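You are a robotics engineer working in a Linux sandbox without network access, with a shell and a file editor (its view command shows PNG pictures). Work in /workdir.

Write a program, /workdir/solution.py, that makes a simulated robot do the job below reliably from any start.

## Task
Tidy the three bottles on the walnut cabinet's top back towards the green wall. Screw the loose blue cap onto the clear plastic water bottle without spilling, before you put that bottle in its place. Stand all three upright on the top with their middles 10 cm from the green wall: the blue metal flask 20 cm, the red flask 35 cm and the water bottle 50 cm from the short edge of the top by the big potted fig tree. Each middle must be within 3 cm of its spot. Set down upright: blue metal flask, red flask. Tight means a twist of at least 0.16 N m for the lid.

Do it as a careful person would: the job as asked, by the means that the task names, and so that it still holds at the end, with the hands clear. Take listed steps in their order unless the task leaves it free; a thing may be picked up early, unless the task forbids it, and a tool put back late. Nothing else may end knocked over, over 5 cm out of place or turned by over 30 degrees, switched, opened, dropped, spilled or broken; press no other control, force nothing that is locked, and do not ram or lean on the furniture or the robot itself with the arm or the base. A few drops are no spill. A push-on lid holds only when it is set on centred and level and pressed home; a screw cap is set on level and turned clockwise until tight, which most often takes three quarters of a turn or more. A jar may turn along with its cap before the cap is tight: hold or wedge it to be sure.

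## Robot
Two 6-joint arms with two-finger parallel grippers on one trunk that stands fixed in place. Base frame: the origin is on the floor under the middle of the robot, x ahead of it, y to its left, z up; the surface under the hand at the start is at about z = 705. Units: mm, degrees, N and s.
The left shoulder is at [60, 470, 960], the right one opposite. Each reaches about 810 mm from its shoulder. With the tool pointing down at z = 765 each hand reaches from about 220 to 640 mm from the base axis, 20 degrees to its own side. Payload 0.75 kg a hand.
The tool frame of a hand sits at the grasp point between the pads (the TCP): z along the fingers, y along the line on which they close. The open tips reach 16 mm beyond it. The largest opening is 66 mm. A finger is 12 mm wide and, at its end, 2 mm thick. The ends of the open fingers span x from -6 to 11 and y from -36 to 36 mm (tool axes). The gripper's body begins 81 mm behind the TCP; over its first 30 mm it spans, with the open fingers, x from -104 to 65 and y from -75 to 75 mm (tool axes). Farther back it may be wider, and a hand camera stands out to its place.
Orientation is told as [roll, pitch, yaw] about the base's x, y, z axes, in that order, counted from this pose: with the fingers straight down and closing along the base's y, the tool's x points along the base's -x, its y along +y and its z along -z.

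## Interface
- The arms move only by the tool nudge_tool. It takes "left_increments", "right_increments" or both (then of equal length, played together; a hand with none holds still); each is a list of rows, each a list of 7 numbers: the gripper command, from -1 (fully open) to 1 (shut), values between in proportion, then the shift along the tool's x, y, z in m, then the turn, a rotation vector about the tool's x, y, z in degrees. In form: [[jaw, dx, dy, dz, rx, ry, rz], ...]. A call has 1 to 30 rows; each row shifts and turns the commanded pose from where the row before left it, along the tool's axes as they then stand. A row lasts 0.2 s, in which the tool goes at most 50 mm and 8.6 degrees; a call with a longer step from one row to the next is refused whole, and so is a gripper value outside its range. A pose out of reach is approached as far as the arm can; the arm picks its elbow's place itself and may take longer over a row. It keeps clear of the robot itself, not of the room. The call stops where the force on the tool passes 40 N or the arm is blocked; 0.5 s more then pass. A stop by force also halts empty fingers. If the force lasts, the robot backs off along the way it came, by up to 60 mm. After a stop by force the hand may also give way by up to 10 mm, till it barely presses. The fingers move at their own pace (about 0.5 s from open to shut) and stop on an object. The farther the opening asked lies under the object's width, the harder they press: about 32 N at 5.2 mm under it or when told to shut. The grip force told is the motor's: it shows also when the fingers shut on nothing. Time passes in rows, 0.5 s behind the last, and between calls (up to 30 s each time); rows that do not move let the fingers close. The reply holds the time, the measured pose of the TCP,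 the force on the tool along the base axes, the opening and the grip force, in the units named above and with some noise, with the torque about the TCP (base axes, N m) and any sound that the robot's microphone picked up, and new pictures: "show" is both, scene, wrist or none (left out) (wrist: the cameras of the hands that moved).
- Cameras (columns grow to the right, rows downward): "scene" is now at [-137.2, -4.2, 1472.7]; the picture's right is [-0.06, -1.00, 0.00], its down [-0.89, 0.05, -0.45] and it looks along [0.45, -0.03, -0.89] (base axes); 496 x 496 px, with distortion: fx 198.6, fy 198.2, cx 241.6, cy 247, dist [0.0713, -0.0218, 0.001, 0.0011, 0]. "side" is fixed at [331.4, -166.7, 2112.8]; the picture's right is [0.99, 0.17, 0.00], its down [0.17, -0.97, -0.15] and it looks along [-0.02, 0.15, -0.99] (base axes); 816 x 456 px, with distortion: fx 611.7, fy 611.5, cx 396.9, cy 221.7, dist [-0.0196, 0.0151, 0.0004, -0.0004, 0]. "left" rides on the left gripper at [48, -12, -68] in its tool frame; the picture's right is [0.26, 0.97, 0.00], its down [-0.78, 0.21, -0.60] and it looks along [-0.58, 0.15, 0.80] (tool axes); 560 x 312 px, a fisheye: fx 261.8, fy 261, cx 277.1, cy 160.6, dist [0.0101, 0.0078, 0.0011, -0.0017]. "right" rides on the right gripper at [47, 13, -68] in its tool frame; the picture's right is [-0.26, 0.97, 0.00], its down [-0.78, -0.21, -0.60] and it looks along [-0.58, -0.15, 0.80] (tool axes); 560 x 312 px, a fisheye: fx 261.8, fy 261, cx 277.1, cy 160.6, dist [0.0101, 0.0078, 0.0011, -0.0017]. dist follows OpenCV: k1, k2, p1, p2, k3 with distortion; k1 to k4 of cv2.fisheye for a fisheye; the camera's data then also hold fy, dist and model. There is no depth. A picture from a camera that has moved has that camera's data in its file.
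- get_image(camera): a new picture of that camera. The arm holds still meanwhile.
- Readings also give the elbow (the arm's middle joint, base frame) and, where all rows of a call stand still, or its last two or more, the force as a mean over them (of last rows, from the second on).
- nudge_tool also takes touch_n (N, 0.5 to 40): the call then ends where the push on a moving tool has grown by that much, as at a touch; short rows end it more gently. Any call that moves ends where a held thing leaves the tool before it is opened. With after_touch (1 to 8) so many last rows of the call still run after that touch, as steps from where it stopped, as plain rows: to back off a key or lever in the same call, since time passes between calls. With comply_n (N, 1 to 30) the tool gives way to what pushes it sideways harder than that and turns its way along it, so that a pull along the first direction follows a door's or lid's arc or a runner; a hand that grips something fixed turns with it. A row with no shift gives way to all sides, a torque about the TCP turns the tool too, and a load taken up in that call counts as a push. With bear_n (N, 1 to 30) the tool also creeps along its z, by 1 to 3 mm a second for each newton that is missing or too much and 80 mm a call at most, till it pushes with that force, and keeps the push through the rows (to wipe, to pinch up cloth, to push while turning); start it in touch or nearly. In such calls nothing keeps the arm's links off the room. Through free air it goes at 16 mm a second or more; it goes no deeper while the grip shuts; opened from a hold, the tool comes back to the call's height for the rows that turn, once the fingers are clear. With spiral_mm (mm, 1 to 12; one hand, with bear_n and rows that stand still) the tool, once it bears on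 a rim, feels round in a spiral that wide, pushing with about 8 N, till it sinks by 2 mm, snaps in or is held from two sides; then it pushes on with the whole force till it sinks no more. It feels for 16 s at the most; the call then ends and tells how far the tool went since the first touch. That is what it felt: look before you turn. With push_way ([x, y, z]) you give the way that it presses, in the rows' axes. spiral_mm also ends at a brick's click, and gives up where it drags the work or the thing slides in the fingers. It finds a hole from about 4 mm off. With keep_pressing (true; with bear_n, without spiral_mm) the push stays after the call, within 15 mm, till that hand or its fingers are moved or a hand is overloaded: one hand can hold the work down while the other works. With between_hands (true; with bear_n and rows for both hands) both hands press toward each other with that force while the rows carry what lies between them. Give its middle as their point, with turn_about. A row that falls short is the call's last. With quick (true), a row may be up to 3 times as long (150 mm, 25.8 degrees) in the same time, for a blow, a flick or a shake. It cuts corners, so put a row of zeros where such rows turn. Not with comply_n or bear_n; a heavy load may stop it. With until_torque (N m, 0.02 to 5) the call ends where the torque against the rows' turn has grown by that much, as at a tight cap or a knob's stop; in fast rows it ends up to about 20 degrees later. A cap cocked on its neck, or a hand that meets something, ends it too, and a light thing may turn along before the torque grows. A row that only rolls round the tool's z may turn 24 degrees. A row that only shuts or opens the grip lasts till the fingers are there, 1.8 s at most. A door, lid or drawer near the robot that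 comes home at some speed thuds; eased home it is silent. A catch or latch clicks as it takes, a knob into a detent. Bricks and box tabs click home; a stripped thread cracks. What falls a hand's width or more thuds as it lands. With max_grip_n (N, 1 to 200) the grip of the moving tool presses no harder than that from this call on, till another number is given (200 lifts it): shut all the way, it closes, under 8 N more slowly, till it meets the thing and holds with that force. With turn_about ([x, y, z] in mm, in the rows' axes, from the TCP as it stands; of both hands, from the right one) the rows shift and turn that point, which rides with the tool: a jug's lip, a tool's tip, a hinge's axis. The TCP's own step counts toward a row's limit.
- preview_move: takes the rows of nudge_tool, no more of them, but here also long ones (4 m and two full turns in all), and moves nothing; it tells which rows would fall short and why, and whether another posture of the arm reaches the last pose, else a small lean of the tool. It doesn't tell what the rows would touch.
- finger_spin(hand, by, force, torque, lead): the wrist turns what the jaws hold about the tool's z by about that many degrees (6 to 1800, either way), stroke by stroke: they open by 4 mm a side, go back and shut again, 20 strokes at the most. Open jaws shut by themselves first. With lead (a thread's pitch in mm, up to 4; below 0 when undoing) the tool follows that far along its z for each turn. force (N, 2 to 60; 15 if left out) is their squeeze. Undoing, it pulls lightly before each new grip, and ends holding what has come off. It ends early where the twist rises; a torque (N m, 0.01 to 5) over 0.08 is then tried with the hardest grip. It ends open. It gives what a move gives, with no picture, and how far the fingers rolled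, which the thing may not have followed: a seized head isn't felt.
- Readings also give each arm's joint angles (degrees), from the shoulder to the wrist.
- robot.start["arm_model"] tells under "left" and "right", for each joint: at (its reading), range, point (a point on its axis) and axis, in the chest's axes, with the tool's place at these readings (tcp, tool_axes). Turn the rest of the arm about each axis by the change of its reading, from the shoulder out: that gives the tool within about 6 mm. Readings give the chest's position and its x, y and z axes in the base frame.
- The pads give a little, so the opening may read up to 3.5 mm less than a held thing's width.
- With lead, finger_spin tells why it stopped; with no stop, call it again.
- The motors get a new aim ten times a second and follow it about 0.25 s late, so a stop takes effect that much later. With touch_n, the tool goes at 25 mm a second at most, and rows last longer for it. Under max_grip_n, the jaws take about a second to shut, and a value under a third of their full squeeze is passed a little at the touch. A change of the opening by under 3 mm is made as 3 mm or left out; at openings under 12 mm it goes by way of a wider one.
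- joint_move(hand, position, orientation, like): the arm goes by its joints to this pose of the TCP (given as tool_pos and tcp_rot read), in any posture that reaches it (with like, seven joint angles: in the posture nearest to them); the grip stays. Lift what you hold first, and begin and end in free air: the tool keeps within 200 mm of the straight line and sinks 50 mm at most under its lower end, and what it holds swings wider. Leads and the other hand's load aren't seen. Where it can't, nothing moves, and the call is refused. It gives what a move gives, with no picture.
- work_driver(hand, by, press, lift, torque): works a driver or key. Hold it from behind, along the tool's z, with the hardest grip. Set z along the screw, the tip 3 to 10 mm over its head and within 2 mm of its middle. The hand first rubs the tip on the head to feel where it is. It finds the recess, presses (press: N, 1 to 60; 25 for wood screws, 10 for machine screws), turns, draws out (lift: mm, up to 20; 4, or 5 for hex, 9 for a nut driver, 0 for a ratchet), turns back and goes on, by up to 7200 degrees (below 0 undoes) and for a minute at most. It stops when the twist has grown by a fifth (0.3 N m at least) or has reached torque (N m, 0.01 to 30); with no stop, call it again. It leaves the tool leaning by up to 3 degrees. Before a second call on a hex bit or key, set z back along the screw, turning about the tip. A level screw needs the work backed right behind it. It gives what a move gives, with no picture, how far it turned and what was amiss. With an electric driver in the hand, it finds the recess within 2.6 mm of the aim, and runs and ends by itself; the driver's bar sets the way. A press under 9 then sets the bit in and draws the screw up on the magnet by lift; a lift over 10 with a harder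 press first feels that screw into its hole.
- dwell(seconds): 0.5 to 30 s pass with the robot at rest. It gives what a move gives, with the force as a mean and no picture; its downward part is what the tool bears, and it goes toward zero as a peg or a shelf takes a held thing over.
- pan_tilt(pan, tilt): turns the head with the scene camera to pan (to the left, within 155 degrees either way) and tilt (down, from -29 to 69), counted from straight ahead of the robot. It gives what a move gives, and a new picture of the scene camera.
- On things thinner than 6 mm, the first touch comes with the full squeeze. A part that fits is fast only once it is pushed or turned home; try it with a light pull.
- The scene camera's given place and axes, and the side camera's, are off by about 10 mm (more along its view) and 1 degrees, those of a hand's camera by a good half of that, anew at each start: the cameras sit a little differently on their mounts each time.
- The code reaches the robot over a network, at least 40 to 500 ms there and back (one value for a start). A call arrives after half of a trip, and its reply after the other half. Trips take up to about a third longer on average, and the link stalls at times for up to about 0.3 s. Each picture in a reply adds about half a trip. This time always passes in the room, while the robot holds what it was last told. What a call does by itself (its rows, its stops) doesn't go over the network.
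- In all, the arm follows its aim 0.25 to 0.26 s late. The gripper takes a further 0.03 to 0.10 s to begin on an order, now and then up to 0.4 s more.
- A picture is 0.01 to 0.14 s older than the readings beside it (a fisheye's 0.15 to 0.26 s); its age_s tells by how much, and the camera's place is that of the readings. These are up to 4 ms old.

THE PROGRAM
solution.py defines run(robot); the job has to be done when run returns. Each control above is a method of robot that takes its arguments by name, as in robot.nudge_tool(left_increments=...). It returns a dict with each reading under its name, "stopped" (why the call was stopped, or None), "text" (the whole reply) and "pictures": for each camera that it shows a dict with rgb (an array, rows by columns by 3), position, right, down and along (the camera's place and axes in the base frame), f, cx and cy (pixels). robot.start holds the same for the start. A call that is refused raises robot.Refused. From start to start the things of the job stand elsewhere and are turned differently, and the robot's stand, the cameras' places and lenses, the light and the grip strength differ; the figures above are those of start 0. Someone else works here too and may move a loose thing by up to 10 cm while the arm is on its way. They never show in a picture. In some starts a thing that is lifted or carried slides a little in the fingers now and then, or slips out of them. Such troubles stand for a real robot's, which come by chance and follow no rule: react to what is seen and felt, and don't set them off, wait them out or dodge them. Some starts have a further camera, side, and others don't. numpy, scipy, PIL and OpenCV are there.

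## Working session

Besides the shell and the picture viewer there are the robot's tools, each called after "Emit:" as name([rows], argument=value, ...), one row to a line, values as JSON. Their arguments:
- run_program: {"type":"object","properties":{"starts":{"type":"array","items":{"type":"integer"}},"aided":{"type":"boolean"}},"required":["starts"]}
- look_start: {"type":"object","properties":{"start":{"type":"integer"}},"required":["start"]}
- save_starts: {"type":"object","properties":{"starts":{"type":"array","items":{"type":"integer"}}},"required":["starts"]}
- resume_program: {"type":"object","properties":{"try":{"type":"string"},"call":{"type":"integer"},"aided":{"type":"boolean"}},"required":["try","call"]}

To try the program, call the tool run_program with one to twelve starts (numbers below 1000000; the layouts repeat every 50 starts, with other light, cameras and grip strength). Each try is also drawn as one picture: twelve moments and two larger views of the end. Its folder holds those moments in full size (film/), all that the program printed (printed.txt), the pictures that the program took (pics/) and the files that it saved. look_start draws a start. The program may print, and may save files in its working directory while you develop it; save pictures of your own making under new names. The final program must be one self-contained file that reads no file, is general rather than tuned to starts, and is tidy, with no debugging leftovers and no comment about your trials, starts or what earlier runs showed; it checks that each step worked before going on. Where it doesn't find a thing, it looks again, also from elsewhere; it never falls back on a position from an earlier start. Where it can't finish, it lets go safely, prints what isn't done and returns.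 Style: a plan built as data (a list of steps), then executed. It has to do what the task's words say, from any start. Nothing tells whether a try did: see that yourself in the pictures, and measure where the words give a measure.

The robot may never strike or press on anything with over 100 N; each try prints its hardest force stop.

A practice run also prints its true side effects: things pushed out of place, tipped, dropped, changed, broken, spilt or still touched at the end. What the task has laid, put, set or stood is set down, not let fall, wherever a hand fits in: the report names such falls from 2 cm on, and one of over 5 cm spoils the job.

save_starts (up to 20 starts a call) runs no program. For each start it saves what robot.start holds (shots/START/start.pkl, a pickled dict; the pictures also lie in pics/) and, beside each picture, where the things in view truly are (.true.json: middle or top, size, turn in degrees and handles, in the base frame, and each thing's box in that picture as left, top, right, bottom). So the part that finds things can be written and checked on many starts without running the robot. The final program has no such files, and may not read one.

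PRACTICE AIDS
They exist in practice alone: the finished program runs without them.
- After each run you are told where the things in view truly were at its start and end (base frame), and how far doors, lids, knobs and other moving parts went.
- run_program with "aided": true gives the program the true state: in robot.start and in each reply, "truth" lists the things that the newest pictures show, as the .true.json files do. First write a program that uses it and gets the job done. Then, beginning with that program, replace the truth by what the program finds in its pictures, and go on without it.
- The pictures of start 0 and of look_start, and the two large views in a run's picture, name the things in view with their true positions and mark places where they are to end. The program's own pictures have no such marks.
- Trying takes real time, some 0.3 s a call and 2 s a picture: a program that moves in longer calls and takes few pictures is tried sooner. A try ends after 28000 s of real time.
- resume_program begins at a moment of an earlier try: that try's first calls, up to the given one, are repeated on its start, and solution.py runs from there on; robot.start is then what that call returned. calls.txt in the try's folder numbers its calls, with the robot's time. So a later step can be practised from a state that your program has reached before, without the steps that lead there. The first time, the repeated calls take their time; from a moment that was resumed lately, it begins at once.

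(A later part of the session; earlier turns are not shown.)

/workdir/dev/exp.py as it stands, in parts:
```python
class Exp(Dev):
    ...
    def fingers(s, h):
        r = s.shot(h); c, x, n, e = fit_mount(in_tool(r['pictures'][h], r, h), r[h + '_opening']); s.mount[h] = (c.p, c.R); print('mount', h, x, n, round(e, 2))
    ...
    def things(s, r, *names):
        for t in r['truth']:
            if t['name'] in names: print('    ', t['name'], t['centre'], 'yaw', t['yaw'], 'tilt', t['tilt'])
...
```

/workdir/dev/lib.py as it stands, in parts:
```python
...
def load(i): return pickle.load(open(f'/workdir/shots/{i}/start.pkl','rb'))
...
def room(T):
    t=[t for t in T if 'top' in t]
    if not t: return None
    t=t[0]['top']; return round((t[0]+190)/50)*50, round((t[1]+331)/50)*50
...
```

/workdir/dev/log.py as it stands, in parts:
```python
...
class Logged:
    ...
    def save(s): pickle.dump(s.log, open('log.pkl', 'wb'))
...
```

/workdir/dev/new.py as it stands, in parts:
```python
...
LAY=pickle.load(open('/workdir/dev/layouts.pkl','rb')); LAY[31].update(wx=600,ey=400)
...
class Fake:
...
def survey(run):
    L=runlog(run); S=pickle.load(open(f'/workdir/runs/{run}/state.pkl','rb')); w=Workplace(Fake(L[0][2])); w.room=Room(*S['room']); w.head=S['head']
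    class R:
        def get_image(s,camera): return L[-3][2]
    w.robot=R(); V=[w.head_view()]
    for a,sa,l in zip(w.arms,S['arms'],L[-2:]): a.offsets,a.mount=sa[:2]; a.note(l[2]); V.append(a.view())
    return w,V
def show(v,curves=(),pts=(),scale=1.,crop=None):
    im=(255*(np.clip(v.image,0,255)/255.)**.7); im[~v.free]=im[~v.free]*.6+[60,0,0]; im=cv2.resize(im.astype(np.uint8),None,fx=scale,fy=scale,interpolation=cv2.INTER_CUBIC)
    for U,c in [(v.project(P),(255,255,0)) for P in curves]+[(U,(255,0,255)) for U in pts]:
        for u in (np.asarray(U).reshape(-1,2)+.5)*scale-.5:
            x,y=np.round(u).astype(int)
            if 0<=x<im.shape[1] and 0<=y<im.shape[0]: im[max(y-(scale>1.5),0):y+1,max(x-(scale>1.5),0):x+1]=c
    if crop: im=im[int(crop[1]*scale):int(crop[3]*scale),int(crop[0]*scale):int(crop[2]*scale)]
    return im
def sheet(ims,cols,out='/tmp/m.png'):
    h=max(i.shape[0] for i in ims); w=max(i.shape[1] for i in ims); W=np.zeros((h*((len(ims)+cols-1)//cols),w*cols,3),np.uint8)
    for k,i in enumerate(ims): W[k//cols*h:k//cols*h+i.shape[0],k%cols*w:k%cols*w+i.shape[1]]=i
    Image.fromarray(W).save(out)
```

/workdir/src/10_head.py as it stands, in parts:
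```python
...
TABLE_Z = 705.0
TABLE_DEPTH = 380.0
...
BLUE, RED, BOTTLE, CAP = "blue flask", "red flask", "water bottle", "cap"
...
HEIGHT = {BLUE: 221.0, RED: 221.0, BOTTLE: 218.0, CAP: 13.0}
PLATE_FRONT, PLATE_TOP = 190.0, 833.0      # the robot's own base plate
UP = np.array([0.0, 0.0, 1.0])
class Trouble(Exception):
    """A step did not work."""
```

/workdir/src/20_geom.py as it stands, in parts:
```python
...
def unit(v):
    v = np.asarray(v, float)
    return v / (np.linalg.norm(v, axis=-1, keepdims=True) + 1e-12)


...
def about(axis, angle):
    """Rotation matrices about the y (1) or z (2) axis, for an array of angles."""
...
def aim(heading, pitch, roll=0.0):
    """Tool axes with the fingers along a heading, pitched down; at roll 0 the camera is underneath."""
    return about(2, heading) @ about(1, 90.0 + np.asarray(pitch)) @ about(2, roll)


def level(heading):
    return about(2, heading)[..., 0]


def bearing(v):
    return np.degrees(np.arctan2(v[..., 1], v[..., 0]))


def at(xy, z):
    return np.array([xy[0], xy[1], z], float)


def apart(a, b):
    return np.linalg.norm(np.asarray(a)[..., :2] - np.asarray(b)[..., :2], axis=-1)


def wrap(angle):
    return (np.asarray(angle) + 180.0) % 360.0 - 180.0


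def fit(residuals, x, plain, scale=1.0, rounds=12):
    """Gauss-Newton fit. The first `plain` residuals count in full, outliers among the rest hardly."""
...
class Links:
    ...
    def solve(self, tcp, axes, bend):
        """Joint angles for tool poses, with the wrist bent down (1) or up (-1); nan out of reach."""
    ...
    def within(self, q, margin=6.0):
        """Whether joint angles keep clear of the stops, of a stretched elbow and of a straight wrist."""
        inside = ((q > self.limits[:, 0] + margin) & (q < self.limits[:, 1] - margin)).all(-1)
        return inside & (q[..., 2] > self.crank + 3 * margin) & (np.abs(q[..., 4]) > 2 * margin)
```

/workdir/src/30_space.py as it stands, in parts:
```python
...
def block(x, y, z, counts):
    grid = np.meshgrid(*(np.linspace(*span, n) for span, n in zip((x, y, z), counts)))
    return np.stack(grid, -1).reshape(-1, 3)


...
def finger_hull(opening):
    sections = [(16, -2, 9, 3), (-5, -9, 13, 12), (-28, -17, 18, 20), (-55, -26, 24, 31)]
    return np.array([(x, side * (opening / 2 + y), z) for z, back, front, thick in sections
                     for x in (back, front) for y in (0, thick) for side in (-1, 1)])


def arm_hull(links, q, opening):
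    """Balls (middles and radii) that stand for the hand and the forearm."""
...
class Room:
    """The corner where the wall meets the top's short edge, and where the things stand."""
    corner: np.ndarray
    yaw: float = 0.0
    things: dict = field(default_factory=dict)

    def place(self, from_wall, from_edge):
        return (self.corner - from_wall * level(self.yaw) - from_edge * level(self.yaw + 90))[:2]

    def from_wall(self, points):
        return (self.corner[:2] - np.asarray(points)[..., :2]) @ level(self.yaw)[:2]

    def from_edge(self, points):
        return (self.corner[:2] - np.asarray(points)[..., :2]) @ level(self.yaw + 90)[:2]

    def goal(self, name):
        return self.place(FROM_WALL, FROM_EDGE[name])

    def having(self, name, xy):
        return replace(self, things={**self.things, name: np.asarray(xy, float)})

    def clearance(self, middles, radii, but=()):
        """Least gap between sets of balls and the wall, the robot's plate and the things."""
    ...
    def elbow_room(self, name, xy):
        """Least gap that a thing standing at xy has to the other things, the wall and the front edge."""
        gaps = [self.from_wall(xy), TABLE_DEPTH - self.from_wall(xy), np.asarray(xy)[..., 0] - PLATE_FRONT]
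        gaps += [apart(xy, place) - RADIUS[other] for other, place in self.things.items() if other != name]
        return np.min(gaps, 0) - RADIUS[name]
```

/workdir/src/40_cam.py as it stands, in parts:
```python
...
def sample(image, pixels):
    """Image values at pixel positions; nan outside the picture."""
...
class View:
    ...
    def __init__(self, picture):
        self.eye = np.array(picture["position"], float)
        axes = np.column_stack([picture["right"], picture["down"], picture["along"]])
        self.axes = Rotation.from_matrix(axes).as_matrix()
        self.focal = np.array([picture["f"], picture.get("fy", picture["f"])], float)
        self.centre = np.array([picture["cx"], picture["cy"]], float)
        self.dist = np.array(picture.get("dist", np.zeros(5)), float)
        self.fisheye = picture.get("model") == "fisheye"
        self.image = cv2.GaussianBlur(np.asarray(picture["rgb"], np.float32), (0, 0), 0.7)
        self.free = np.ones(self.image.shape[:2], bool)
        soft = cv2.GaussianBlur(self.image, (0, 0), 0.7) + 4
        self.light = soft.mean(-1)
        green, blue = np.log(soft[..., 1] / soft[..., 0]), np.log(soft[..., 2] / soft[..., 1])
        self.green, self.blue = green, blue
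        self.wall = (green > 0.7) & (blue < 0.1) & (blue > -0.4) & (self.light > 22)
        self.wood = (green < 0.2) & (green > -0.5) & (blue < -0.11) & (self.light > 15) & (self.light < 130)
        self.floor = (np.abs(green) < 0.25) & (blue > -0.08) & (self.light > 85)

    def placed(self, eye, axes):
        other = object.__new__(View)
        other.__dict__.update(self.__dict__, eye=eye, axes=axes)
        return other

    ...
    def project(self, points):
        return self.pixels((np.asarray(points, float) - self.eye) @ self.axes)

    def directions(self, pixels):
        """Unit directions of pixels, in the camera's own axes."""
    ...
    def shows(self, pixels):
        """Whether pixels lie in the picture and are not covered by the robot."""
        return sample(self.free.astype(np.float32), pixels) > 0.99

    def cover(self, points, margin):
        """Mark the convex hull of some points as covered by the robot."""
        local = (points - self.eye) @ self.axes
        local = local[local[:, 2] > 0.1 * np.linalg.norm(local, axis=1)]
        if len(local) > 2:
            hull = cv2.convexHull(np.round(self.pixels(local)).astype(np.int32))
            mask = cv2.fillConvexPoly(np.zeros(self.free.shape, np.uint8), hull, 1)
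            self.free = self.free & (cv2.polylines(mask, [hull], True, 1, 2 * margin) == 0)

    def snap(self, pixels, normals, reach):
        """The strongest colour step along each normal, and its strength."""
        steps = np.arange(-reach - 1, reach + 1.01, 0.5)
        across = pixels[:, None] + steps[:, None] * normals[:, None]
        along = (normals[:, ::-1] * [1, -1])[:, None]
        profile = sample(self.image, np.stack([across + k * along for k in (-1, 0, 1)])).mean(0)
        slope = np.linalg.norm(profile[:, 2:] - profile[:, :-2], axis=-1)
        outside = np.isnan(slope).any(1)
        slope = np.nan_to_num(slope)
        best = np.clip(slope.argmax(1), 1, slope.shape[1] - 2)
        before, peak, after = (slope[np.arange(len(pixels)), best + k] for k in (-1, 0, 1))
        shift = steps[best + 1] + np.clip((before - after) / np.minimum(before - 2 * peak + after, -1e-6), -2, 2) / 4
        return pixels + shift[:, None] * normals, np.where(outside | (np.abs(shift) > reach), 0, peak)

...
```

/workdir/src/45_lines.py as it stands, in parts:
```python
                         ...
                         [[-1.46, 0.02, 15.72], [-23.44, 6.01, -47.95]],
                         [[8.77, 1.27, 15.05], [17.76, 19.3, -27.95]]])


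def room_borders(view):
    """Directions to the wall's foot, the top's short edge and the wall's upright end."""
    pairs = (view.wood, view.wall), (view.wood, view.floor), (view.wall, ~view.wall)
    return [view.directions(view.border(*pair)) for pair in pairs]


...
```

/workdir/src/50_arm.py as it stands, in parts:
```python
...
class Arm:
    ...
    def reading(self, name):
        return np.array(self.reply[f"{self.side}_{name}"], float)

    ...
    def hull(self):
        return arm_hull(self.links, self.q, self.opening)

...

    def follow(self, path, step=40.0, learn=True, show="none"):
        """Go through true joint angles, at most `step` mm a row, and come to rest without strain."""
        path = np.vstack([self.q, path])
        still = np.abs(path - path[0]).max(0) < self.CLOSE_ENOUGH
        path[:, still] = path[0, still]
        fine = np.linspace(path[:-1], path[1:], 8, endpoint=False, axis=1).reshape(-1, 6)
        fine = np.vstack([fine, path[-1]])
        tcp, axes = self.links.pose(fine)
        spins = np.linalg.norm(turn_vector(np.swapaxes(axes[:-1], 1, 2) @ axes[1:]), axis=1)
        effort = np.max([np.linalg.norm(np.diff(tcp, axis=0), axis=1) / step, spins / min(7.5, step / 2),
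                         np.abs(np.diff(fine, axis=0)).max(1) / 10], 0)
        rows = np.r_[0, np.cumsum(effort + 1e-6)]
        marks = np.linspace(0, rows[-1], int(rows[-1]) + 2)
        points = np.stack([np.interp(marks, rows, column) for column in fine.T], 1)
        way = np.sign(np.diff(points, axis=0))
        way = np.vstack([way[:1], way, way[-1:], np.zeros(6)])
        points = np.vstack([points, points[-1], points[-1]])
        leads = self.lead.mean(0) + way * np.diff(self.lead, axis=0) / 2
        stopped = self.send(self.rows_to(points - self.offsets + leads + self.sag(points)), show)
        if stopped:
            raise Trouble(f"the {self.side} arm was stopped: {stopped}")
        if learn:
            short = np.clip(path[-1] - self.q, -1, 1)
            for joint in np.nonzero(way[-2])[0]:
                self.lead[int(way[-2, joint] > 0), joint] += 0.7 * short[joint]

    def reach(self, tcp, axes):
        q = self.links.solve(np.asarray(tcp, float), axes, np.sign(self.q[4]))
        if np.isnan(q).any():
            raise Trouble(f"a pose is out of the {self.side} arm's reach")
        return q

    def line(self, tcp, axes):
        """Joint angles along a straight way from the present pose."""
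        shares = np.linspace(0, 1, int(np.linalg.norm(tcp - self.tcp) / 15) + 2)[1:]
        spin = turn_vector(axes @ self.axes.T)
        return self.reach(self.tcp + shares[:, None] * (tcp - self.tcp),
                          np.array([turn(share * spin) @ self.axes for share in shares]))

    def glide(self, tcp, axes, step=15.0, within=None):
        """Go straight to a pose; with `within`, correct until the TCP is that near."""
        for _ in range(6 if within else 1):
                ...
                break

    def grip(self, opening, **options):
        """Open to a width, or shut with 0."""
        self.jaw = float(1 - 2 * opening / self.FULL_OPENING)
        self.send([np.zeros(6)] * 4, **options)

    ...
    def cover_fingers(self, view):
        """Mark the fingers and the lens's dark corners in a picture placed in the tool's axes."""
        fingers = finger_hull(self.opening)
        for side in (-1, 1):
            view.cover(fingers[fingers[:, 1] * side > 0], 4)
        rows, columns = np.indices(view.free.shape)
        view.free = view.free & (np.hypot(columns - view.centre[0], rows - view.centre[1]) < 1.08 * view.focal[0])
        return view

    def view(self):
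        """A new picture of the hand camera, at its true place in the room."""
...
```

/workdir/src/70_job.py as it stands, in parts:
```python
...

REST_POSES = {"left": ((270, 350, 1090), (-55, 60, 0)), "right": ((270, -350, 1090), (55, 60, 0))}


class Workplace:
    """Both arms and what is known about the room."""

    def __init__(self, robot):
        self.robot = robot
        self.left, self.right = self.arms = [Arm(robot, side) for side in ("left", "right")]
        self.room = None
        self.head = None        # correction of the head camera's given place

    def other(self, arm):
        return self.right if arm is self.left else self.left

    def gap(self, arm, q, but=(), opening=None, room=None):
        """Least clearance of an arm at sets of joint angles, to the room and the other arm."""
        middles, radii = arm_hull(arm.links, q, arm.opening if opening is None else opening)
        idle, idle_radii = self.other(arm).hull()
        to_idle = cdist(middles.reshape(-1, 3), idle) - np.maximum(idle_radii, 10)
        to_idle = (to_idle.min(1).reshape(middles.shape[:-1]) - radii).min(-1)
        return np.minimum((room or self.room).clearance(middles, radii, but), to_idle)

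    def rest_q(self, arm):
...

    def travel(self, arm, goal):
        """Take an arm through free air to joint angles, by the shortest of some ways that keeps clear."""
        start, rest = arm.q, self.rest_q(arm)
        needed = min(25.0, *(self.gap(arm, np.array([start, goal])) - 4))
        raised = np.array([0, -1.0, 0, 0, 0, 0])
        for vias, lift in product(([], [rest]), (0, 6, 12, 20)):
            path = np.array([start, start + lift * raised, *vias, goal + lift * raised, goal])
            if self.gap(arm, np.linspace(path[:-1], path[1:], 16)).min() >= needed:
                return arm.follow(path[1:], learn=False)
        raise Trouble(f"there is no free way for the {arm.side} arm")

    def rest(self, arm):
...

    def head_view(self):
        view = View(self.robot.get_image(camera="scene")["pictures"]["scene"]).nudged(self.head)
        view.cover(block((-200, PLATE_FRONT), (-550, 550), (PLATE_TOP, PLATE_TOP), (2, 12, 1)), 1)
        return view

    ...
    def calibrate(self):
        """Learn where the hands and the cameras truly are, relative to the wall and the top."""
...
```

```bash
cd /workdir/src; python3 - <<'E'
p='40_cam.py'; s=open(p).read()
a=s.index("        soft = cv2.GaussianBlur(self.image"); b=s.index("    def placed(")
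s=s[:a]+'''        soft = cv2.GaussianBlur(self.image, (0, 0), 0.5) + 4
        self.light = light = soft.mean(-1)
        green, blue = np.log(soft[..., 1] / soft[..., 0]), np.log(soft[..., 2] / soft[..., 1])
        self.wall = (green > 0.7) & (blue < 0.1) & (blue > -0.4) & (light > 22)
        self.wood = (green < 0.2) & (green > -0.5) & (blue < -0.11) & (light > 15) & (light < 130)
        self.floor = (np.abs(green) < 0.25) & (blue > -0.08) & (light > 85)
        usual = np.median(light[self.wood | self.wall]) if (self.wood | self.wall).any() else 60.0
        self.colours = {BLUE: (green > 0.25) & (blue > 0.13) & (blue < 0.45) & (light > 0.35 * usual),
                        RED: green < -0.55,
                        CAP: (green > 0.3) & (blue > 0.42),
                        "ring": (green > 0.15) & (blue > 0.17),
                        "clear": (np.abs(green - 0.08) < 0.25) & (np.abs(blue - 0.08) < 0.19) & (light > 1.05 * usual),
                        "black": (light < 0.75 * usual) & (green > -0.1) & (np.abs(blue) < 0.16)}

'''+s[b:]
a=s.index("    def snap("); b=s.index("        outside = np.isnan")
s=s[:a]+'''    def snap(self, pixels, normals, reach, blue=False):
        """The strongest step of colour (or fall of blueness) along each normal, and its strength."""
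        steps = np.arange(-reach - 1, reach + 1.01, 0.5)
        across = pixels[:, None] + steps[:, None] * normals[:, None]
        along = (normals[:, ::-1] * [1, -1])[:, None]
        profile = sample(self.image, np.stack([across + k * along for k in (-1, 0, 1)])).mean(0)
        change = profile[:, 2:] - profile[:, :-2]
        slope = change @ [0.5, 0.5, -1] if blue else np.linalg.norm(change, axis=-1)
'''+s[b:]
a=s.index("    def cover("); b=s.index("    def snap(")
s=s[:a]+'''    def cover(self, corners, margin):
        """Mark a polygon in space as covered by the robot."""
        rim = np.linspace(corners, np.roll(corners, -1, 0), 12, axis=1).reshape(-1, 3)
        polygon = [np.round(self.project(rim)).astype(np.int32)]
        mask = cv2.fillPoly(np.zeros(self.free.shape, np.uint8), polygon, 1)
        self.free = self.free & (cv2.polylines(mask, polygon, True, 1, 2 * margin) == 0)

    def cover_balls(self, middles, radii):
        """Mark balls in space as covered by the robot."""
        mask = np.zeros(self.free.shape, np.uint8)
        local = (middles - self.eye) @ self.axes
        for (column, row), radius, (_, _, depth) in zip(self.pixels(local), radii, local):
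            if depth > 50:
                cv2.circle(mask, (int(column), int(row)), int(self.focal[0] * (radius + 16) / depth), 1, -1)
        self.free = self.free & (mask == 0)

'''+s[b:]
open(p,'w').write(s)
p='50_arm.py'; s=open(p).read()
s=s.replace('''        fingers = finger_hull(self.opening)
        for side in (-1, 1):
            view.cover(fingers[fingers[:, 1] * side > 0], 4)
''','''        for side in (-1, 1):
            view.cover((FINGER_OUTLINE + [0, self.opening / 2, 0]) * [1, side, 1], 3)
''')
open(p,'w').write(s)
p='45_lines.py'; s=open(p).read()
s=s.replace('''

def room_borders''','''FINGER_OUTLINE = np.array([[8.8, 1.3, 15], [7.5, 0, 16.5], [-1.5, 0, 16], [-31, 8, -70], [-20, 45, -100],
                           [34, 45, -70], [30, 30, -45], [17.8, 19.3, -28]])


def room_borders''',1).replace("-27.95]]])\n","-27.95]]])\n",1)
s=s.replace("-27.95]]])FINGER","-27.95]]])\nFINGER")
open(p,'w').write(s)
p='70_job.py'; s=open(p).read()
s=s.replace('''        view.cover(block((-200, PLATE_FRONT), (-550, 550), (PLATE_TOP, PLATE_TOP), (2, 12, 1)), 1)
''','''        view.cover(block((-100, PLATE_FRONT), (-550, 550), (PLATE_TOP, PLATE_TOP), (2, 2, 1))[[0, 1, 3, 2]], 1)
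        for arm in self.arms:
            view.cover_balls(*arm.hull())
''')
open(p,'w').write(s)
E
cat > 47_things.py <<'E'
# ---------------------------------------------------------------- the things in pictures

RING, CAPPED = "neck ring", "cap on the bottle"
RING_HEIGHT = 199.0
CAP_HEIGHT_WHEN_TIGHT = 203.5       # of the cap's lower rim above the bottle's foot

# Parts of each thing's outline: (kind, colour, radius and height, and for a side a second such pair).
SHAPES = {name: [("side", name, 33, 90, 33, 215), ("far", "black", 33, 221), ("near", "black", 33, 221)]
          for name in (BLUE, RED)}
SHAPES[BOTTLE] = [("side", "clear", 32, 15, 32, 125), ("side", "clear", 30, 135, 15, 185), ("near", "clear", 32, 3)]
SHAPES[CAP] = [("far", CAP, 15.7, 12.6), ("near", CAP, 15.9, 0.3)]
SHAPES[RING] = [("far", "ring", 16, RING_HEIGHT + 2), ("near", "ring", 16, RING_HEIGHT - 2)]
SHAPES[CAPPED] = [("far", CAP, 15.7, CAP_HEIGHT_WHEN_TIGHT + 12.6), ("near", "ring", 16, RING_HEIGHT - 2)]


def outline(part, feet, eye, grow=0.0, count=16):
    """Points on a part of the outline of things standing at `feet`, as seen from the eye."""
    kind, _, *sizes = part
    radii, heights = np.linspace(sizes[:2], sizes[-2:], count).T
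    towards = bearing(eye - feet)[..., None]
    if kind == "side":
        flank = np.degrees(np.arccos(np.minimum(radii / apart(eye, feet)[..., None], 0.98)))
        headings = towards + flank * (-1) ** np.arange(count)
    else:
        headings = towards + np.linspace(-75, 75, count) + (180 if kind == "far" else 0)
    headings = np.radians(headings)
    outward = np.stack([np.cos(headings), np.sin(headings), np.zeros_like(headings)], -1)
    return feet[..., None, :] + (radii + grow)[:, None] * outward + heights[:, None] * UP


def likeness(view, shape, feet, band):
    """How well things at `feet` match a picture: their colour just inside the outline and not outside."""
    total = 0.0
    for part in SHAPES[shape]:
        own = view.colours[part[1]].astype(np.float32)
        against = (view.wood | view.wall) & ~view.colours[part[1]]
        inside = sample((own - 0.5 * against) * view.free, view.project(outline(part, feet, view.eye, -band)))
        outside = sample(own * view.free, view.project(outline(part, feet, view.eye, band)))
        weight = 0.5 if part[1] == "black" else 1.0
        total = total + weight * (np.nan_to_num(inside) - 0.7 * np.nan_to_num(outside)).mean(-1)
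    return total / 2


def best_place(views, shape, feet, band):
    scores = sum(likeness(view, shape, feet, band) for view in views)
    return feet[scores.argmax()], scores.max()


def around(foot, reach, step):
    return foot + block((-reach, reach), (-reach, reach), (0, 0), (int(2 * reach / step) + 1,) * 2 + (1,))


def search(views, name, room):
    """Where on the top a thing stands, roughly; None if it does not show."""
    feet = block((15, TABLE_DEPTH), (15, 850), (0, 0), (54, 120, 1))
    feet = room.corner - feet @ about(2, room.yaw).T
    foot, _ = best_place(views, name, feet[feet[:, 0] > PLATE_FRONT], 8)
    foot, score = best_place(views, name, around(foot, 12, 1.5), 6)
    print('DEV search', name, round(score, 2), end='; ')
    return foot if score > 0.2 else None


def measure(view, shape, foot, reach=14.0, free_height=3.0):
    """The exact foot of a thing that stands near `foot`, from its edges in a close picture; or None."""
    guess, score = best_place([view], shape, around(foot, reach, 1.0), 1.2 if shape == RING else 2.5)
    for span in (5, 3, 2):
        points, seen, normals = [], [], []
        for part in SHAPES[shape]:
            rim, wider = (outline(part, guess, view.eye, grow, 40) for grow in (0, 0.1))
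            pixels = view.project(rim)
            along = UP if part[0] == "side" else np.cross(UP, wider - rim)
            normal = unit(view.project(rim + 0.1 * unit(along)) - pixels)[:, ::-1] * [1, -1]
            normal *= np.sign(np.sum(normal * (view.project(wider) - pixels), 1))[:, None]
            edge, strength = view.snap(pixels, normal, span, blue=part[1] in (CAP, "ring"))
            keep = view.shows(pixels) & (strength > 2.5)
            points.append(rim[keep] - guess), seen.append(edge[keep]), normals.append(normal[keep])
        points, seen, normals = (np.vstack(rows) for rows in (points, seen, normals))
        if len(points) < 20:
            return None

        def residuals(x):
            misses = np.sum((view.project(x + points) - seen) * normals, 1)
            return np.r_[(x - foot) / [30, 30, free_height], misses / 1.5]

        guess, errors, covariance = fit(residuals, guess, 3, 0.5)
    fitting = np.abs(errors) < 0.8
    print('DEV measure', shape, round(score, 2), fitting.sum(), len(fitting), np.sqrt(np.diag(covariance)).round(2).tolist(), end='; ')
    return guess if score > 0.12 and fitting.sum() >= 20 and fitting.mean() > 0.55 else None


E
cd /workdir; cat > /tmp/a.py <<'E'
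exec(open('/workdir/dev/new.py').read())
KEY={BLUE:'blue',RED:'red',BOTTLE:'bottle',CAP:'cap'}
for run in sorted(glob.glob('/workdir/runs/01[23]_start*')):
    run=run.split('/')[-1]; st=int(run.split('start')[1]); w,V=survey(run); t=time.time()
    E=[search(V[:1],n,w.room) for n in KEY]; print('\n   ',st,*[e if e is None else e[:2]-LAY[st][KEY[n]] for e,n in zip(E,KEY)],'%.1f'%(time.time()-t))
sheet([show(v) for v in V],3)
E
python3 /tmp/a.py | sed 's/DEV search//g'
```

```text
 blue flask 0.45;  red flask 0.61;  water bottle 1.42;  cap 0.74; 
    0 [5.6 6.2] [-11.1  10. ] [9.6 5.8] [9.7 6.9] 0.3
 blue flask 0.42;  red flask 0.67;  water bottle 1.45;  cap 0.9; 
    11 [-116.5  -16. ] [-5.   1.5] [-6.2  3.3] [-5.2  2.8] 0.3
 blue flask 0.73;  red flask 0.74;  water bottle 0.98;  cap 0.56; 
    16 [3.9 0.7] [6.1 3.6] [8.4 2.8] [7.3 3. ] 0.3
 blue flask 0.45;  red flask 0.68;  water bottle 1.38;  cap 0.85; 
    2 [-1.6 -4. ] [3.6 2.1] [9.9 7.7] [12.3  8. ] 0.3
 blue flask 0.63;  red flask 0.84;  water bottle 1.05;  cap 0.98; 
    25 [0.5 1.5] [-0.4 -0. ] [-3.1 -2.4] [-8.  -3.4] 0.3
 blue flask 0.61;  red flask 0.66;  water bottle 1.48;  cap 0.75; 
    28 [-1.9  0.2] [-11.1  -1.4] [-3.1 -3.7] [-3.2 -6.1] 0.3
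 blue flask 0.69;  red flask 0.59;  water bottle 1.43;  cap 0.94; 
    31 [-1.7  1.9] [1.8 5.3] [1.3 5.1] [1.2 8.7] 0.3
 blue flask 0.56;  red flask 0.68;  water bottle 1.43;  cap 0.88; 
    6 [ 3.  -4.4] [7.  4.8] [2.8 4.5] [5.3 4.7] 0.3
```

```bash
cd /workdir; cat >> dev/new.py <<'E'
KEY={BLUE:'blue',RED:'red',BOTTLE:'bottle',CAP:'cap'}
def masks(v,scale=1.,crop=None):
    im=np.zeros(v.image.shape); im[v.wall]=(0,70,40); im[v.wood]=(70,50,20)
    for k,c in (('black',(255,255,0)),('clear',(200,200,200)),('ring',(0,255,255)),(BLUE,(60,110,170)),(RED,(255,0,0)),(CAP,(0,0,255))): im[v.colours[k]]=c
    im[~v.free]*=.5; im=cv2.resize(im.astype(np.uint8),None,fx=scale,fy=scale,interpolation=cv2.INTER_NEAREST)
    return im[int(crop[1]*scale):int(crop[3]*scale),int(crop[0]*scale):int(crop[2]*scale)] if crop else im
E
cat > /tmp/a.py <<'E'
exec(open('/workdir/dev/new.py').read())
ims=[]
for run in ('013_start11','012_start0'):
    w,V=survey(run); c=(150,225,336,329); ims+=[show(V[0],scale=3,crop=c),masks(V[0],3,c),show(V[1]),masks(V[1])]
sheet(ims,2)
E
python3 /tmp/a.py
```

```text
(no output)
```

View /tmp/m.png

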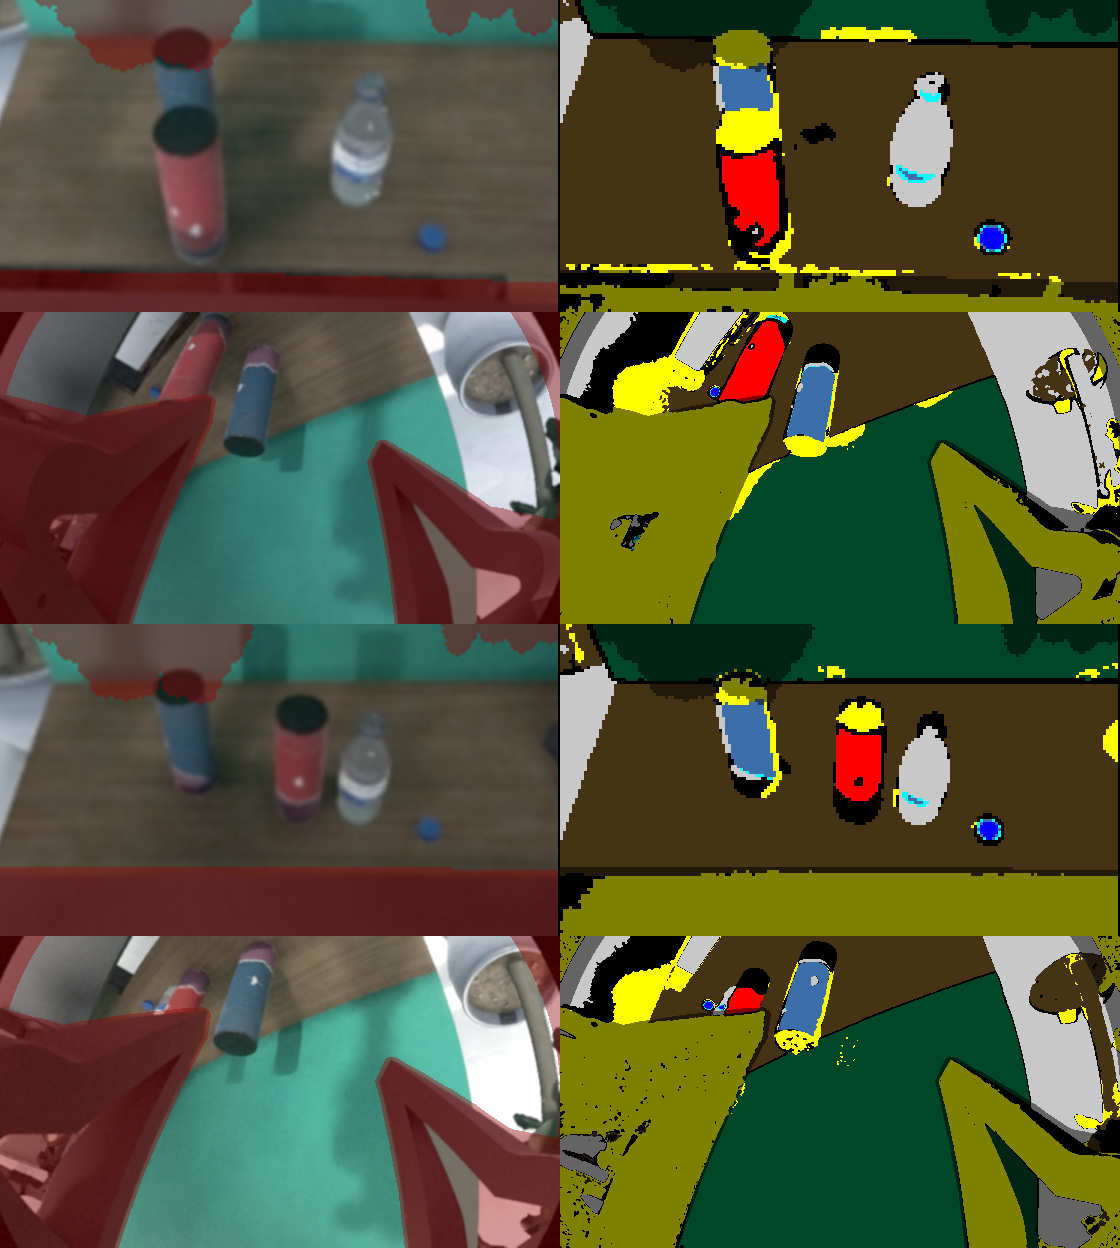

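```bash
cd /workdir/src; python3 - <<'E'
def sub(p,a,b):
    s=open(p).read(); assert a in s,(p,a); open(p,'w').write(s.replace(a,b))
sub('40_cam.py','''"black": (light < 0.75 * usual) & (green > -0.1) & (np.abs(blue) < 0.16)}''','''"black": (light < 0.45 * usual) | (light < 0.8 * usual) & (green > -0.1) & (np.abs(blue) < 0.16)}''')
sub('47_things.py','''        against = (view.wood | view.wall) & ~view.colours[part[1]]
''','''        against = view.wood | view.wall | (part[0] == "side") & (view.colours[RED] | view.colours[BLUE])
        against &= ~view.colours[part[1]]
''')
sub('47_things.py','0.7 * np.nan_to_num(outside)','np.nan_to_num(outside)')
sub('47_things.py','''    foot, score = best_place(views, name, around(foot, 12, 1.5), 6)
    print('DEV search', name, round(score, 2), end='; ')
    return foot if score > 0.2 else None
''','''    return best_place(views, name, around(foot, 12, 1.5), 6)
''')
sub('47_things.py','"""Where on the top a thing stands, roughly; None if it does not show."""','"""The place on the top where a thing most likely stands, roughly, and its likeness there."""')
s=open('47_things.py').read()
s+='''def from_the_side(view, foot, heights):
    """The middle of the blue band round the bottle's neck between two heights, seen from beside it; or None."""
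    rows, columns = np.nonzero(view.colours["ring"] & view.free)
    rays = view.directions(np.stack([columns, rows], -1)) @ view.axes.T
    ahead, distance = bearing(foot - view.eye), apart(foot, view.eye)
    headings = wrap(bearing(rays) - ahead)
    rise = view.eye[2] - foot[2] + (distance - 8) * rays[:, 2] / np.linalg.norm(rays[:, :2], axis=1)
    headings = headings[(np.abs(np.radians(headings)) * distance < 32) & (rise > heights[0]) & (rise < heights[1])]
    if len(headings) < 60:
        return None
    first, last = np.percentile(headings, [0.5, 99.5])
    width = 2 * distance * np.sin(np.radians(last - first) / 2)
    print('DEV side', len(headings), round(width, 1), end='; ')
    return at(view.eye + distance * level(ahead + (first + last) / 2), foot[2]) if 25 < width < 40 else None


'''
open('47_things.py','w').write(s)
sub('50_arm.py','''    def follow(self, path, step=40.0, learn=True, show="none"):
        """Go through true joint angles, at most `step` mm a row, and come to rest without strain."""''','''    def follow(self, path, step=40.0, trust=20.0, show="none"):
        """Go through true joint angles, at most `step` mm a row, and come to rest without strain.

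        A miss of up to `trust` mm is put down to friction and is allowed for from then on.
        """''')
sub('50_arm.py','''        if learn:
''','''        if np.linalg.norm(self.tcp - tcp[-1]) < trust:
''')
sub('50_arm.py','''    def grip(self''','''    def descend(self, tcp, axes, step, give):
        """Go straight down in steps; False if the hand is held up by more than `give` on the way."""
        start = self.tcp
        for point in np.linspace(start, tcp, int(np.linalg.norm(tcp - start) / step) + 2)[1:]:
            self.follow(self.line(point, axes), step / 2, trust=give)
            print('DEV   down', point, self.tcp - point, self.reading('force'))
            if self.tcp[2] - point[2] > give:
                return False
        return True

    def relax(self):
        """Stop straining against whatever the hand touches."""
        self.follow(self.q)

    def grip(self''')
sub('70_job.py','learn=False','trust=0')
sub('70_job.py','''((270, 350, 1090), (-55, 60, 0)), "right": ((270, -350, 1090), (55, 60, 0))''','''((240, 430, 1090), (-60, 80, 0)), "right": ((240, -430, 1090), (60, 80, 0))''')
sub('70_job.py','''    def gap(self, arm, q, but=(), opening=None, room=None):
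        """Least clearance of an arm at sets of joint angles, to the room and the other arm."""
        middles, radii = arm_hull(arm.links, q, arm.opening if opening is None else opening)
        idle, idle_radii = self.other(arm).hull()
''','''    def gap(self, arm, q, but=(), opening=None, room=None):
        """Least clearance of an arm at sets of joint angles, to the room and the other arm."""
        middles, radii = arm_hull(arm.links, q, opening or arm.opening)
        idle, idle_radii = (room or self.room).hand or self.other(arm).hull()
''')
sub('30_space.py','''    things: dict = field(default_factory=dict)
''','''    things: dict = field(default_factory=dict)
    hand: tuple = ()        # the balls of a hand that is planned to be there
''')
sub('30_space.py','''    def having(self, name, xy):
        return replace(self, things={**self.things, name: np.asarray(xy, float)})
''','''    def foot(self, xy):
        return at(xy, self.corner[2])

    def having(self, name, xy):
        return replace(self, things={**self.things, name: np.asarray(xy, float)[:2]})

    def spots(self, step):
        """A grid of places on the top."""
        from_wall, from_edge = np.meshgrid(np.arange(60, TABLE_DEPTH - 50, step), np.arange(70, 760, step))
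        return self.place(from_wall.reshape(-1, 1), from_edge.reshape(-1, 1))
''')
sub('30_space.py','''level(self.yaw + 90))[:2]

    def from_wall''','''level(self.yaw + 90))[..., :2]

    def from_wall''')
sub('20_geom.py','''    return np.array([xy[0], xy[1], z], float)''','''    xy = np.asarray(xy, float)[..., :2]
    return np.concatenate([xy, np.broadcast_to(z, xy.shape[:-1])[..., None]], -1)''')
s=open('70_job.py').read().rstrip('\n')+'''

    def survey(self):
        """With the arms at rest, find the things on the top; look from elsewhere for any that do not show."""
        for arm in self.arms:
            self.rest(arm)
        views = [self.head_view(), self.left.view(), self.right.view()]
        lookouts = iter(LOOKOUTS)
        while True:
            found = {name: search(views, name, self.room) for name in self.loose}
            print('DEV survey', {name: (foot[:2].round().tolist(), round(float(score), 2)) for name, (foot, score) in found.items()})
            missing = [name for name, (_, score) in found.items() if score < 0.4]
            self.room.things = {name: foot[:2] for name, (foot, score) in found.items() if name not in missing}
            side, tcp, angles = next(lookouts, (None,) * 3)
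            if not missing or not side:
                break
            arm = getattr(self, side)
            self.travel(arm, arm.reach(tcp, aim(*angles)))
            views.append(arm.view())
            self.rest(arm)
        if missing:
            raise Trouble(f"the {missing[0]} was not found")

    def glance(self, arm):
        """Make sure that nothing has been moved since the last survey."""
        views = [self.head_view(), arm.view()]
        for name, xy in self.room.things.items():
            here = best_place(views, name, around(self.room.foot(xy), 12, 3), 6)[1]
            foot, there = search(views, name, self.room)
            print('DEV glance', name, round(here, 2), round(there, 2), round(apart(foot, xy)), end='; ')
            if here < -0.15 or (there > max(here, 0.2) + 0.25 and apart(foot, xy) > 18):
                raise Trouble(f"the {name} is not where it was")

    def sight(self, arm, name, shape, foot):
        """The exact foot of a thing close in front of the hand."""
        exact = measure(arm.view(), shape, foot)
        print('DEV sight #%d' % len(self.robot.log), name, exact)
        if exact is None:
            raise Trouble(f"the {name} is not in front of the {arm.side} hand")
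        self.room.things[name] = exact[:2]
        return exact


'''
s=s.replace('''

class Workplace:''','''LOOKOUTS = [("right", (300, -230, 1020), (20, 100, 0)), ("left", (300, 200, 1020), (-20, 100, 0)),
            ("right", (330, -60, 1020), (50, 95, 0)), ("left", (330, 30, 1020), (-50, 95, 0)),
            ("right", (330, -300, 1020), (-30, 100, 0))]


class Workplace:''',1).replace("(60, 80, 0))}LOOK","(60, 80, 0))}\nLOOK")
s=s.replace('''        self.room = None
''','''        self.room = None
        self.loose = [BLUE, RED, BOTTLE, CAP]       # what stands on the top by itself
''')
open('70_job.py','w').write(s)
E
cat > 75_carry.py <<'E'
# ---------------------------------------------------------------- picking up, carrying and setting down

LIFT = 15.0                     # things are carried this high above the top
SAFE_Z = TABLE_Z + 262.0        # from this height of the TCP on, the fingers are above everything


@dataclass
class Grasp:
    """How a thing is taken."""
    shape: str          # the outline by which it is measured
    height: float       # of the point on its axis that is gripped
    contact: tuple      # that point in the tool's axes
    overshoot: float    # how much farther forward the fingers come down, where their gap is wider
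    standoff: float     # distance from which it is measured
    opening: float
    width: float        # the opening when it is held
    weight: float
    pitches: tuple

    def tcp(self, foot, axes):
        tcp = foot + self.height * UP - axes @ self.contact
        lowest = (tcp + axes @ [9, 0, 16])[..., 2]
        return at(tcp, tcp[..., 2] + np.maximum(foot[..., 2] + 2.5 - lowest, 0))

    def poses(self, foot, axes):
        """The TCP on the way in: clear above, measuring and gripping."""
        tcp = self.tcp(foot, axes)
        look = tcp - self.standoff * axes[..., 2]
        return at(look, np.maximum(look[..., 2], SAFE_Z)), look, tcp


GRASPS = {name: Grasp(name, 177, (7.5, 0, -5), 11, 100, 66, 63, 5.0, (58, 50, 44)) for name in (BLUE, RED)}
GRASPS[RING] = Grasp(RING, 202, (0, 0, 8), 0, 55, 52, 29, 3.5, (90, 75, 62, 50))
GRASPS[CAPPED] = Grasp(CAPPED, 209, (0, 0, 9), 0, 55, 52, 30, 3.5, (90, 75, 62, 50))
GRASPS[CAP] = Grasp(CAP, 9, (0, 0, 10), 0, 55, 46, 30, 0.0, (90, 75, 62))


@dataclass
class Carry:
    """A planned move of a thing: its foot and the tool's axes along the way."""
    arm: Arm
    name: str
    grasp: Grasp
    feet: np.ndarray
    axes: np.ndarray


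class Handler(Workplace):
    """Moves things about on the top."""

    def grasp_of(self, name):
        if name == BOTTLE:
            return GRASPS[RING if CAP in self.loose else CAPPED]
        return GRASPS[name]

    def best_heading(self, arm, name, xy, pitch, room=None):
        """The heading with which to take or leave a thing at xy, its merit and its clearance."""
        grasp, foot = self.grasp_of(name), self.room.foot(xy)
        swing = np.arange(-160.0, 161, 8) if pitch > 60 else np.arange(-64.0, 65, 8)
        headings = bearing(foot - arm.links.shoulder) + swing
        axes = aim(headings, pitch)
        q = arm.links.solve(np.array(grasp.poses(foot, axes)), axes, 1)
        usable = arm.links.within(q).all(0) & (np.abs(q[..., 3]) < 80).all(0)
        if not usable.any():
            return None, -np.inf, -np.inf
        gaps = self.gap(arm, q[:, usable], [name], grasp.opening, room).min(0)
        merits = np.minimum(gaps, 35) - np.abs(swing[usable]) * (0.03 if pitch == 90 else 0.12)
        return headings[usable][merits.argmax()], merits.max(), gaps[merits.argmax()]

    def routes(self, name, start, end):
        """Some ways across the top that keep a carried thing off the others, the best first."""
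        vias = np.vstack([(start + end) / 2, self.room.spots(20)])
        ways = np.concatenate([np.linspace(start, vias, 12, endpoint=False), np.linspace(vias, end, 13)]).swapaxes(0, 1)
        room = self.room.elbow_room(name, ways)
        spare = np.minimum(room - np.minimum(room[:, :1], room[:, -1:]).clip(max=25), 0).min(1)
        shortfall = np.minimum(room - 40, 0).mean(1)
        cost = apart(start, vias) + apart(vias, end) - 4 * shortfall
        return [ways[k] for k in np.argsort(cost) if spare[k] > -3][:60:3]

    def plan_carry(self, name, end):
        """The best way to move a thing to a place, or None."""
        grasp, start = self.grasp_of(name), self.room.things[name]
        options = []
        for arm, pitch in product(self.arms, grasp.pitches):
            (first, *at_start), (last, *at_end) = (self.best_heading(arm, name, xy, pitch) for xy in (start, end))
            merit, gap = np.minimum(at_start, at_end)
            if gap > 8:
                stretch = max(apart(xy, arm.links.shoulder) for xy in (start, end))
                options.append((merit - 3 * grasp.pitches.index(pitch) - stretch / 40, gap, arm, pitch, first, last))
        ways = self.routes(name, start, end)
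        for (_, gap, arm, pitch, first, last), way in product(sorted(options, key=lambda o: -o[0]), ways):
            radial = bearing(at(way, 0) - arm.links.shoulder)
            axes = aim(radial + np.linspace(first - radial[0], last - radial[-1], len(way)), pitch)
            feet = self.room.foot(way)
            q = arm.links.solve(grasp.tcp(feet, axes) + LIFT * UP, axes, 1)
            if arm.links.within(q, 4).all() and self.gap(arm, q, [name], grasp.width).min() > min(gap, 15) - 2:
                print('DEV plan', name, arm.side, 'pitch', pitch, 'headings', round(first), round(last), 'gap', round(gap), 'via', way[12], 'to', end)
                return Carry(arm, name, grasp, feet, axes)
        return None

    def pick(self, arm, name, axes):
        """Grip a thing where it stands; gives its foot in the tool's axes."""
        grasp, foot = self.grasp_of(name), self.room.foot(self.room.things[name])
        arm.grip(grasp.opening)
        self.travel(arm, arm.reach(grasp.poses(foot, axes)[0], axes))
        self.glance(arm)
        arm.glide(grasp.poses(foot, axes)[1], axes, 25)
        foot = self.sight(arm, name, grasp.shape, foot)
        forward = grasp.overshoot * unit(axes[:, 2] * [1, 1, 0])
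        hover = at(grasp.tcp(foot, axes) + forward, foot[2] + HEIGHT[name] + 30)
        arm.glide(hover + 8 * UP, axes, within=2.5)
        arm.glide(hover, axes, 5, within=1.2)
        again = self.sight(arm, name, grasp.shape, foot)
        if apart(again, foot) > 5:
            raise Trouble(f"the {name} has moved")
        tcp = grasp.tcp((foot + again) / 2, axes)
        if not (arm.descend(tcp + forward + 1.5 * grasp.overshoot * UP, axes, 10, 6) and arm.descend(tcp, axes, 10, 6)):
            raise Trouble(f"the fingers did not get round the {name}")
        arm.grip(0)
        print('DEV grip', arm.opening, arm.tcp - tcp)
        self.check_hold(arm, name)
        return arm.axes.T @ (foot - tcp)

    def check_hold(self, arm, name):
        if abs(arm.opening - self.grasp_of(name).width) > 5:
            raise Trouble(f"the {name} is not in the {arm.side} hand")

    def set_down(self, arm, lowest):
        """Lower what the hand holds until the top bears it."""
        touched = not arm.descend(at(arm.tcp, lowest), arm.axes, 5, 3.5)
        arm.load = 0.0
        arm.relax()
        return touched

    def let_go(self, arm, opening):
        """Open the fingers and rise clear of the things."""
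        arm.grip(opening)
        tcp, axes = arm.tcp, arm.axes
        if tcp[2] < SAFE_Z - 10:
            arm.glide(tcp + 25 * UP, axes, 8)
            arm.glide(at(tcp, max(SAFE_Z - 10, tcp[2] + 35)), axes, 20)

    def move(self, carry):
        """Carry a thing just above the top to its new place and set it down there."""
        arm, name, grasp = carry.arm, carry.name, carry.grasp
        self.rest(self.other(arm))
        held = self.pick(arm, name, carry.axes[0])
        origin = arm.tcp + arm.axes @ held
        fade = np.linspace(1, 0, len(carry.feet))[:, None]
        feet = at(carry.feet + fade * (origin - carry.feet[0]), origin[2])
        tcps = feet - carry.axes @ held
        lead, arm.load = arm.lead.copy(), grasp.weight
        arm.glide(tcps[0] + LIFT * UP, carry.axes[0], 5, within=4)
        print('DEV lifted', arm.tcp - tcps[0], arm.opening, arm.lead - lead)
        legs = int(np.linalg.norm(np.diff(feet, axis=0), axis=1).sum() / 60) + 1
        for leg in np.array_split(np.arange(1, len(feet)), legs):
            self.check_hold(arm, name)
            arm.follow(arm.reach(tcps[leg] + LIFT * UP, carry.axes[leg]), 12)
            print('DEV leg', arm.tcp - tcps[leg[-1]], arm.opening, arm.reading('force'))
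        arm.glide(tcps[-1] + LIFT * UP, carry.axes[-1], 5, within=2.5)
        self.check_hold(arm, name)
        if not self.set_down(arm, tcps[-1, 2] - 18):
            raise Trouble(f"the {name} did not meet the top")
        self.room.things[name] = (arm.tcp + arm.axes @ held)[:2]
        arm.lead = lead
        self.let_go(arm, grasp.opening)


E
cat > /workdir/dev/x2.py <<'E'
def run(robot):
    robot = Logged(robot); w = Handler(robot)
    try:
        w.calibrate(); w.survey()
        pickle.dump(dict(n=len(robot.log), room=(w.room.corner, w.room.yaw), things=w.room.things, head=w.head, arms=[(a.offsets, a.mount, a.command, a.lead, a.jaw) for a in w.arms]), open('state.pkl', 'wb'))
        for name in (BLUE, RED, BOTTLE):
            w.move(w.plan_carry(name, w.room.goal(name)))
        w.survey()
    finally:
        robot.save()
E
cd /workdir; cat > /tmp/a.py <<'E'
exec(open('/workdir/dev/new.py').read())
def mkw(i,cls):
    w=cls(Fake(load(i))); l=LAY[i]; w.room=Room(np.array([l['wx'],l['ey'],705.]),0,{n:np.array(l[k],float) for n,k in KEY.items()})
    for a in w.arms: a.read_q=w.rest_q(a)
    return w
t=time.time()
for i in range(40):
    w=mkw(i,Handler)
    for n in (BLUE,RED,BOTTLE):
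        c=w.plan_carry(n,w.room.goal(n))
        if c is None: print(i,n,'NONE')
        w.room.things[n]=w.room.goal(n)
    print('DEV cap',i,[np.round(w.best_heading(w.right,CAP,w.room.things[CAP],p)[1:]) for p in (90,75)])
print(time.time()-t)
E
python3 /tmp/a.py > /tmp/o.txt; grep -v DEV /tmp/o.txt; grep 'DEV plan' /tmp/o.txt | awk '{print $3,$5,$7}' | sort | uniq -c; grep 'DEV plan' /tmp/o.txt | awk '$12<22' | head -20;  grep 'DEV cap' /tmp/o.txt | sort -t'[' -k3 -n | head -5
```

```text
7.695031642913818
      1 blue left 50
     39 blue left 58
      2 red left 50
     26 red left 58
     12 red right 58
     29 water right 62
     11 water right 90
DEV cap 16 [array([0., 0.]), array([-5.,  0.])]
DEV cap 32 [array([0., 0.]), array([-4.,  0.])]
DEV cap 14 [array([34., 36.]), array([25., 37.])]
DEV cap 7 [array([34., 35.]), array([26., 37.])]
DEV cap 0 [array([35., 35.]), array([29., 35.])]
```

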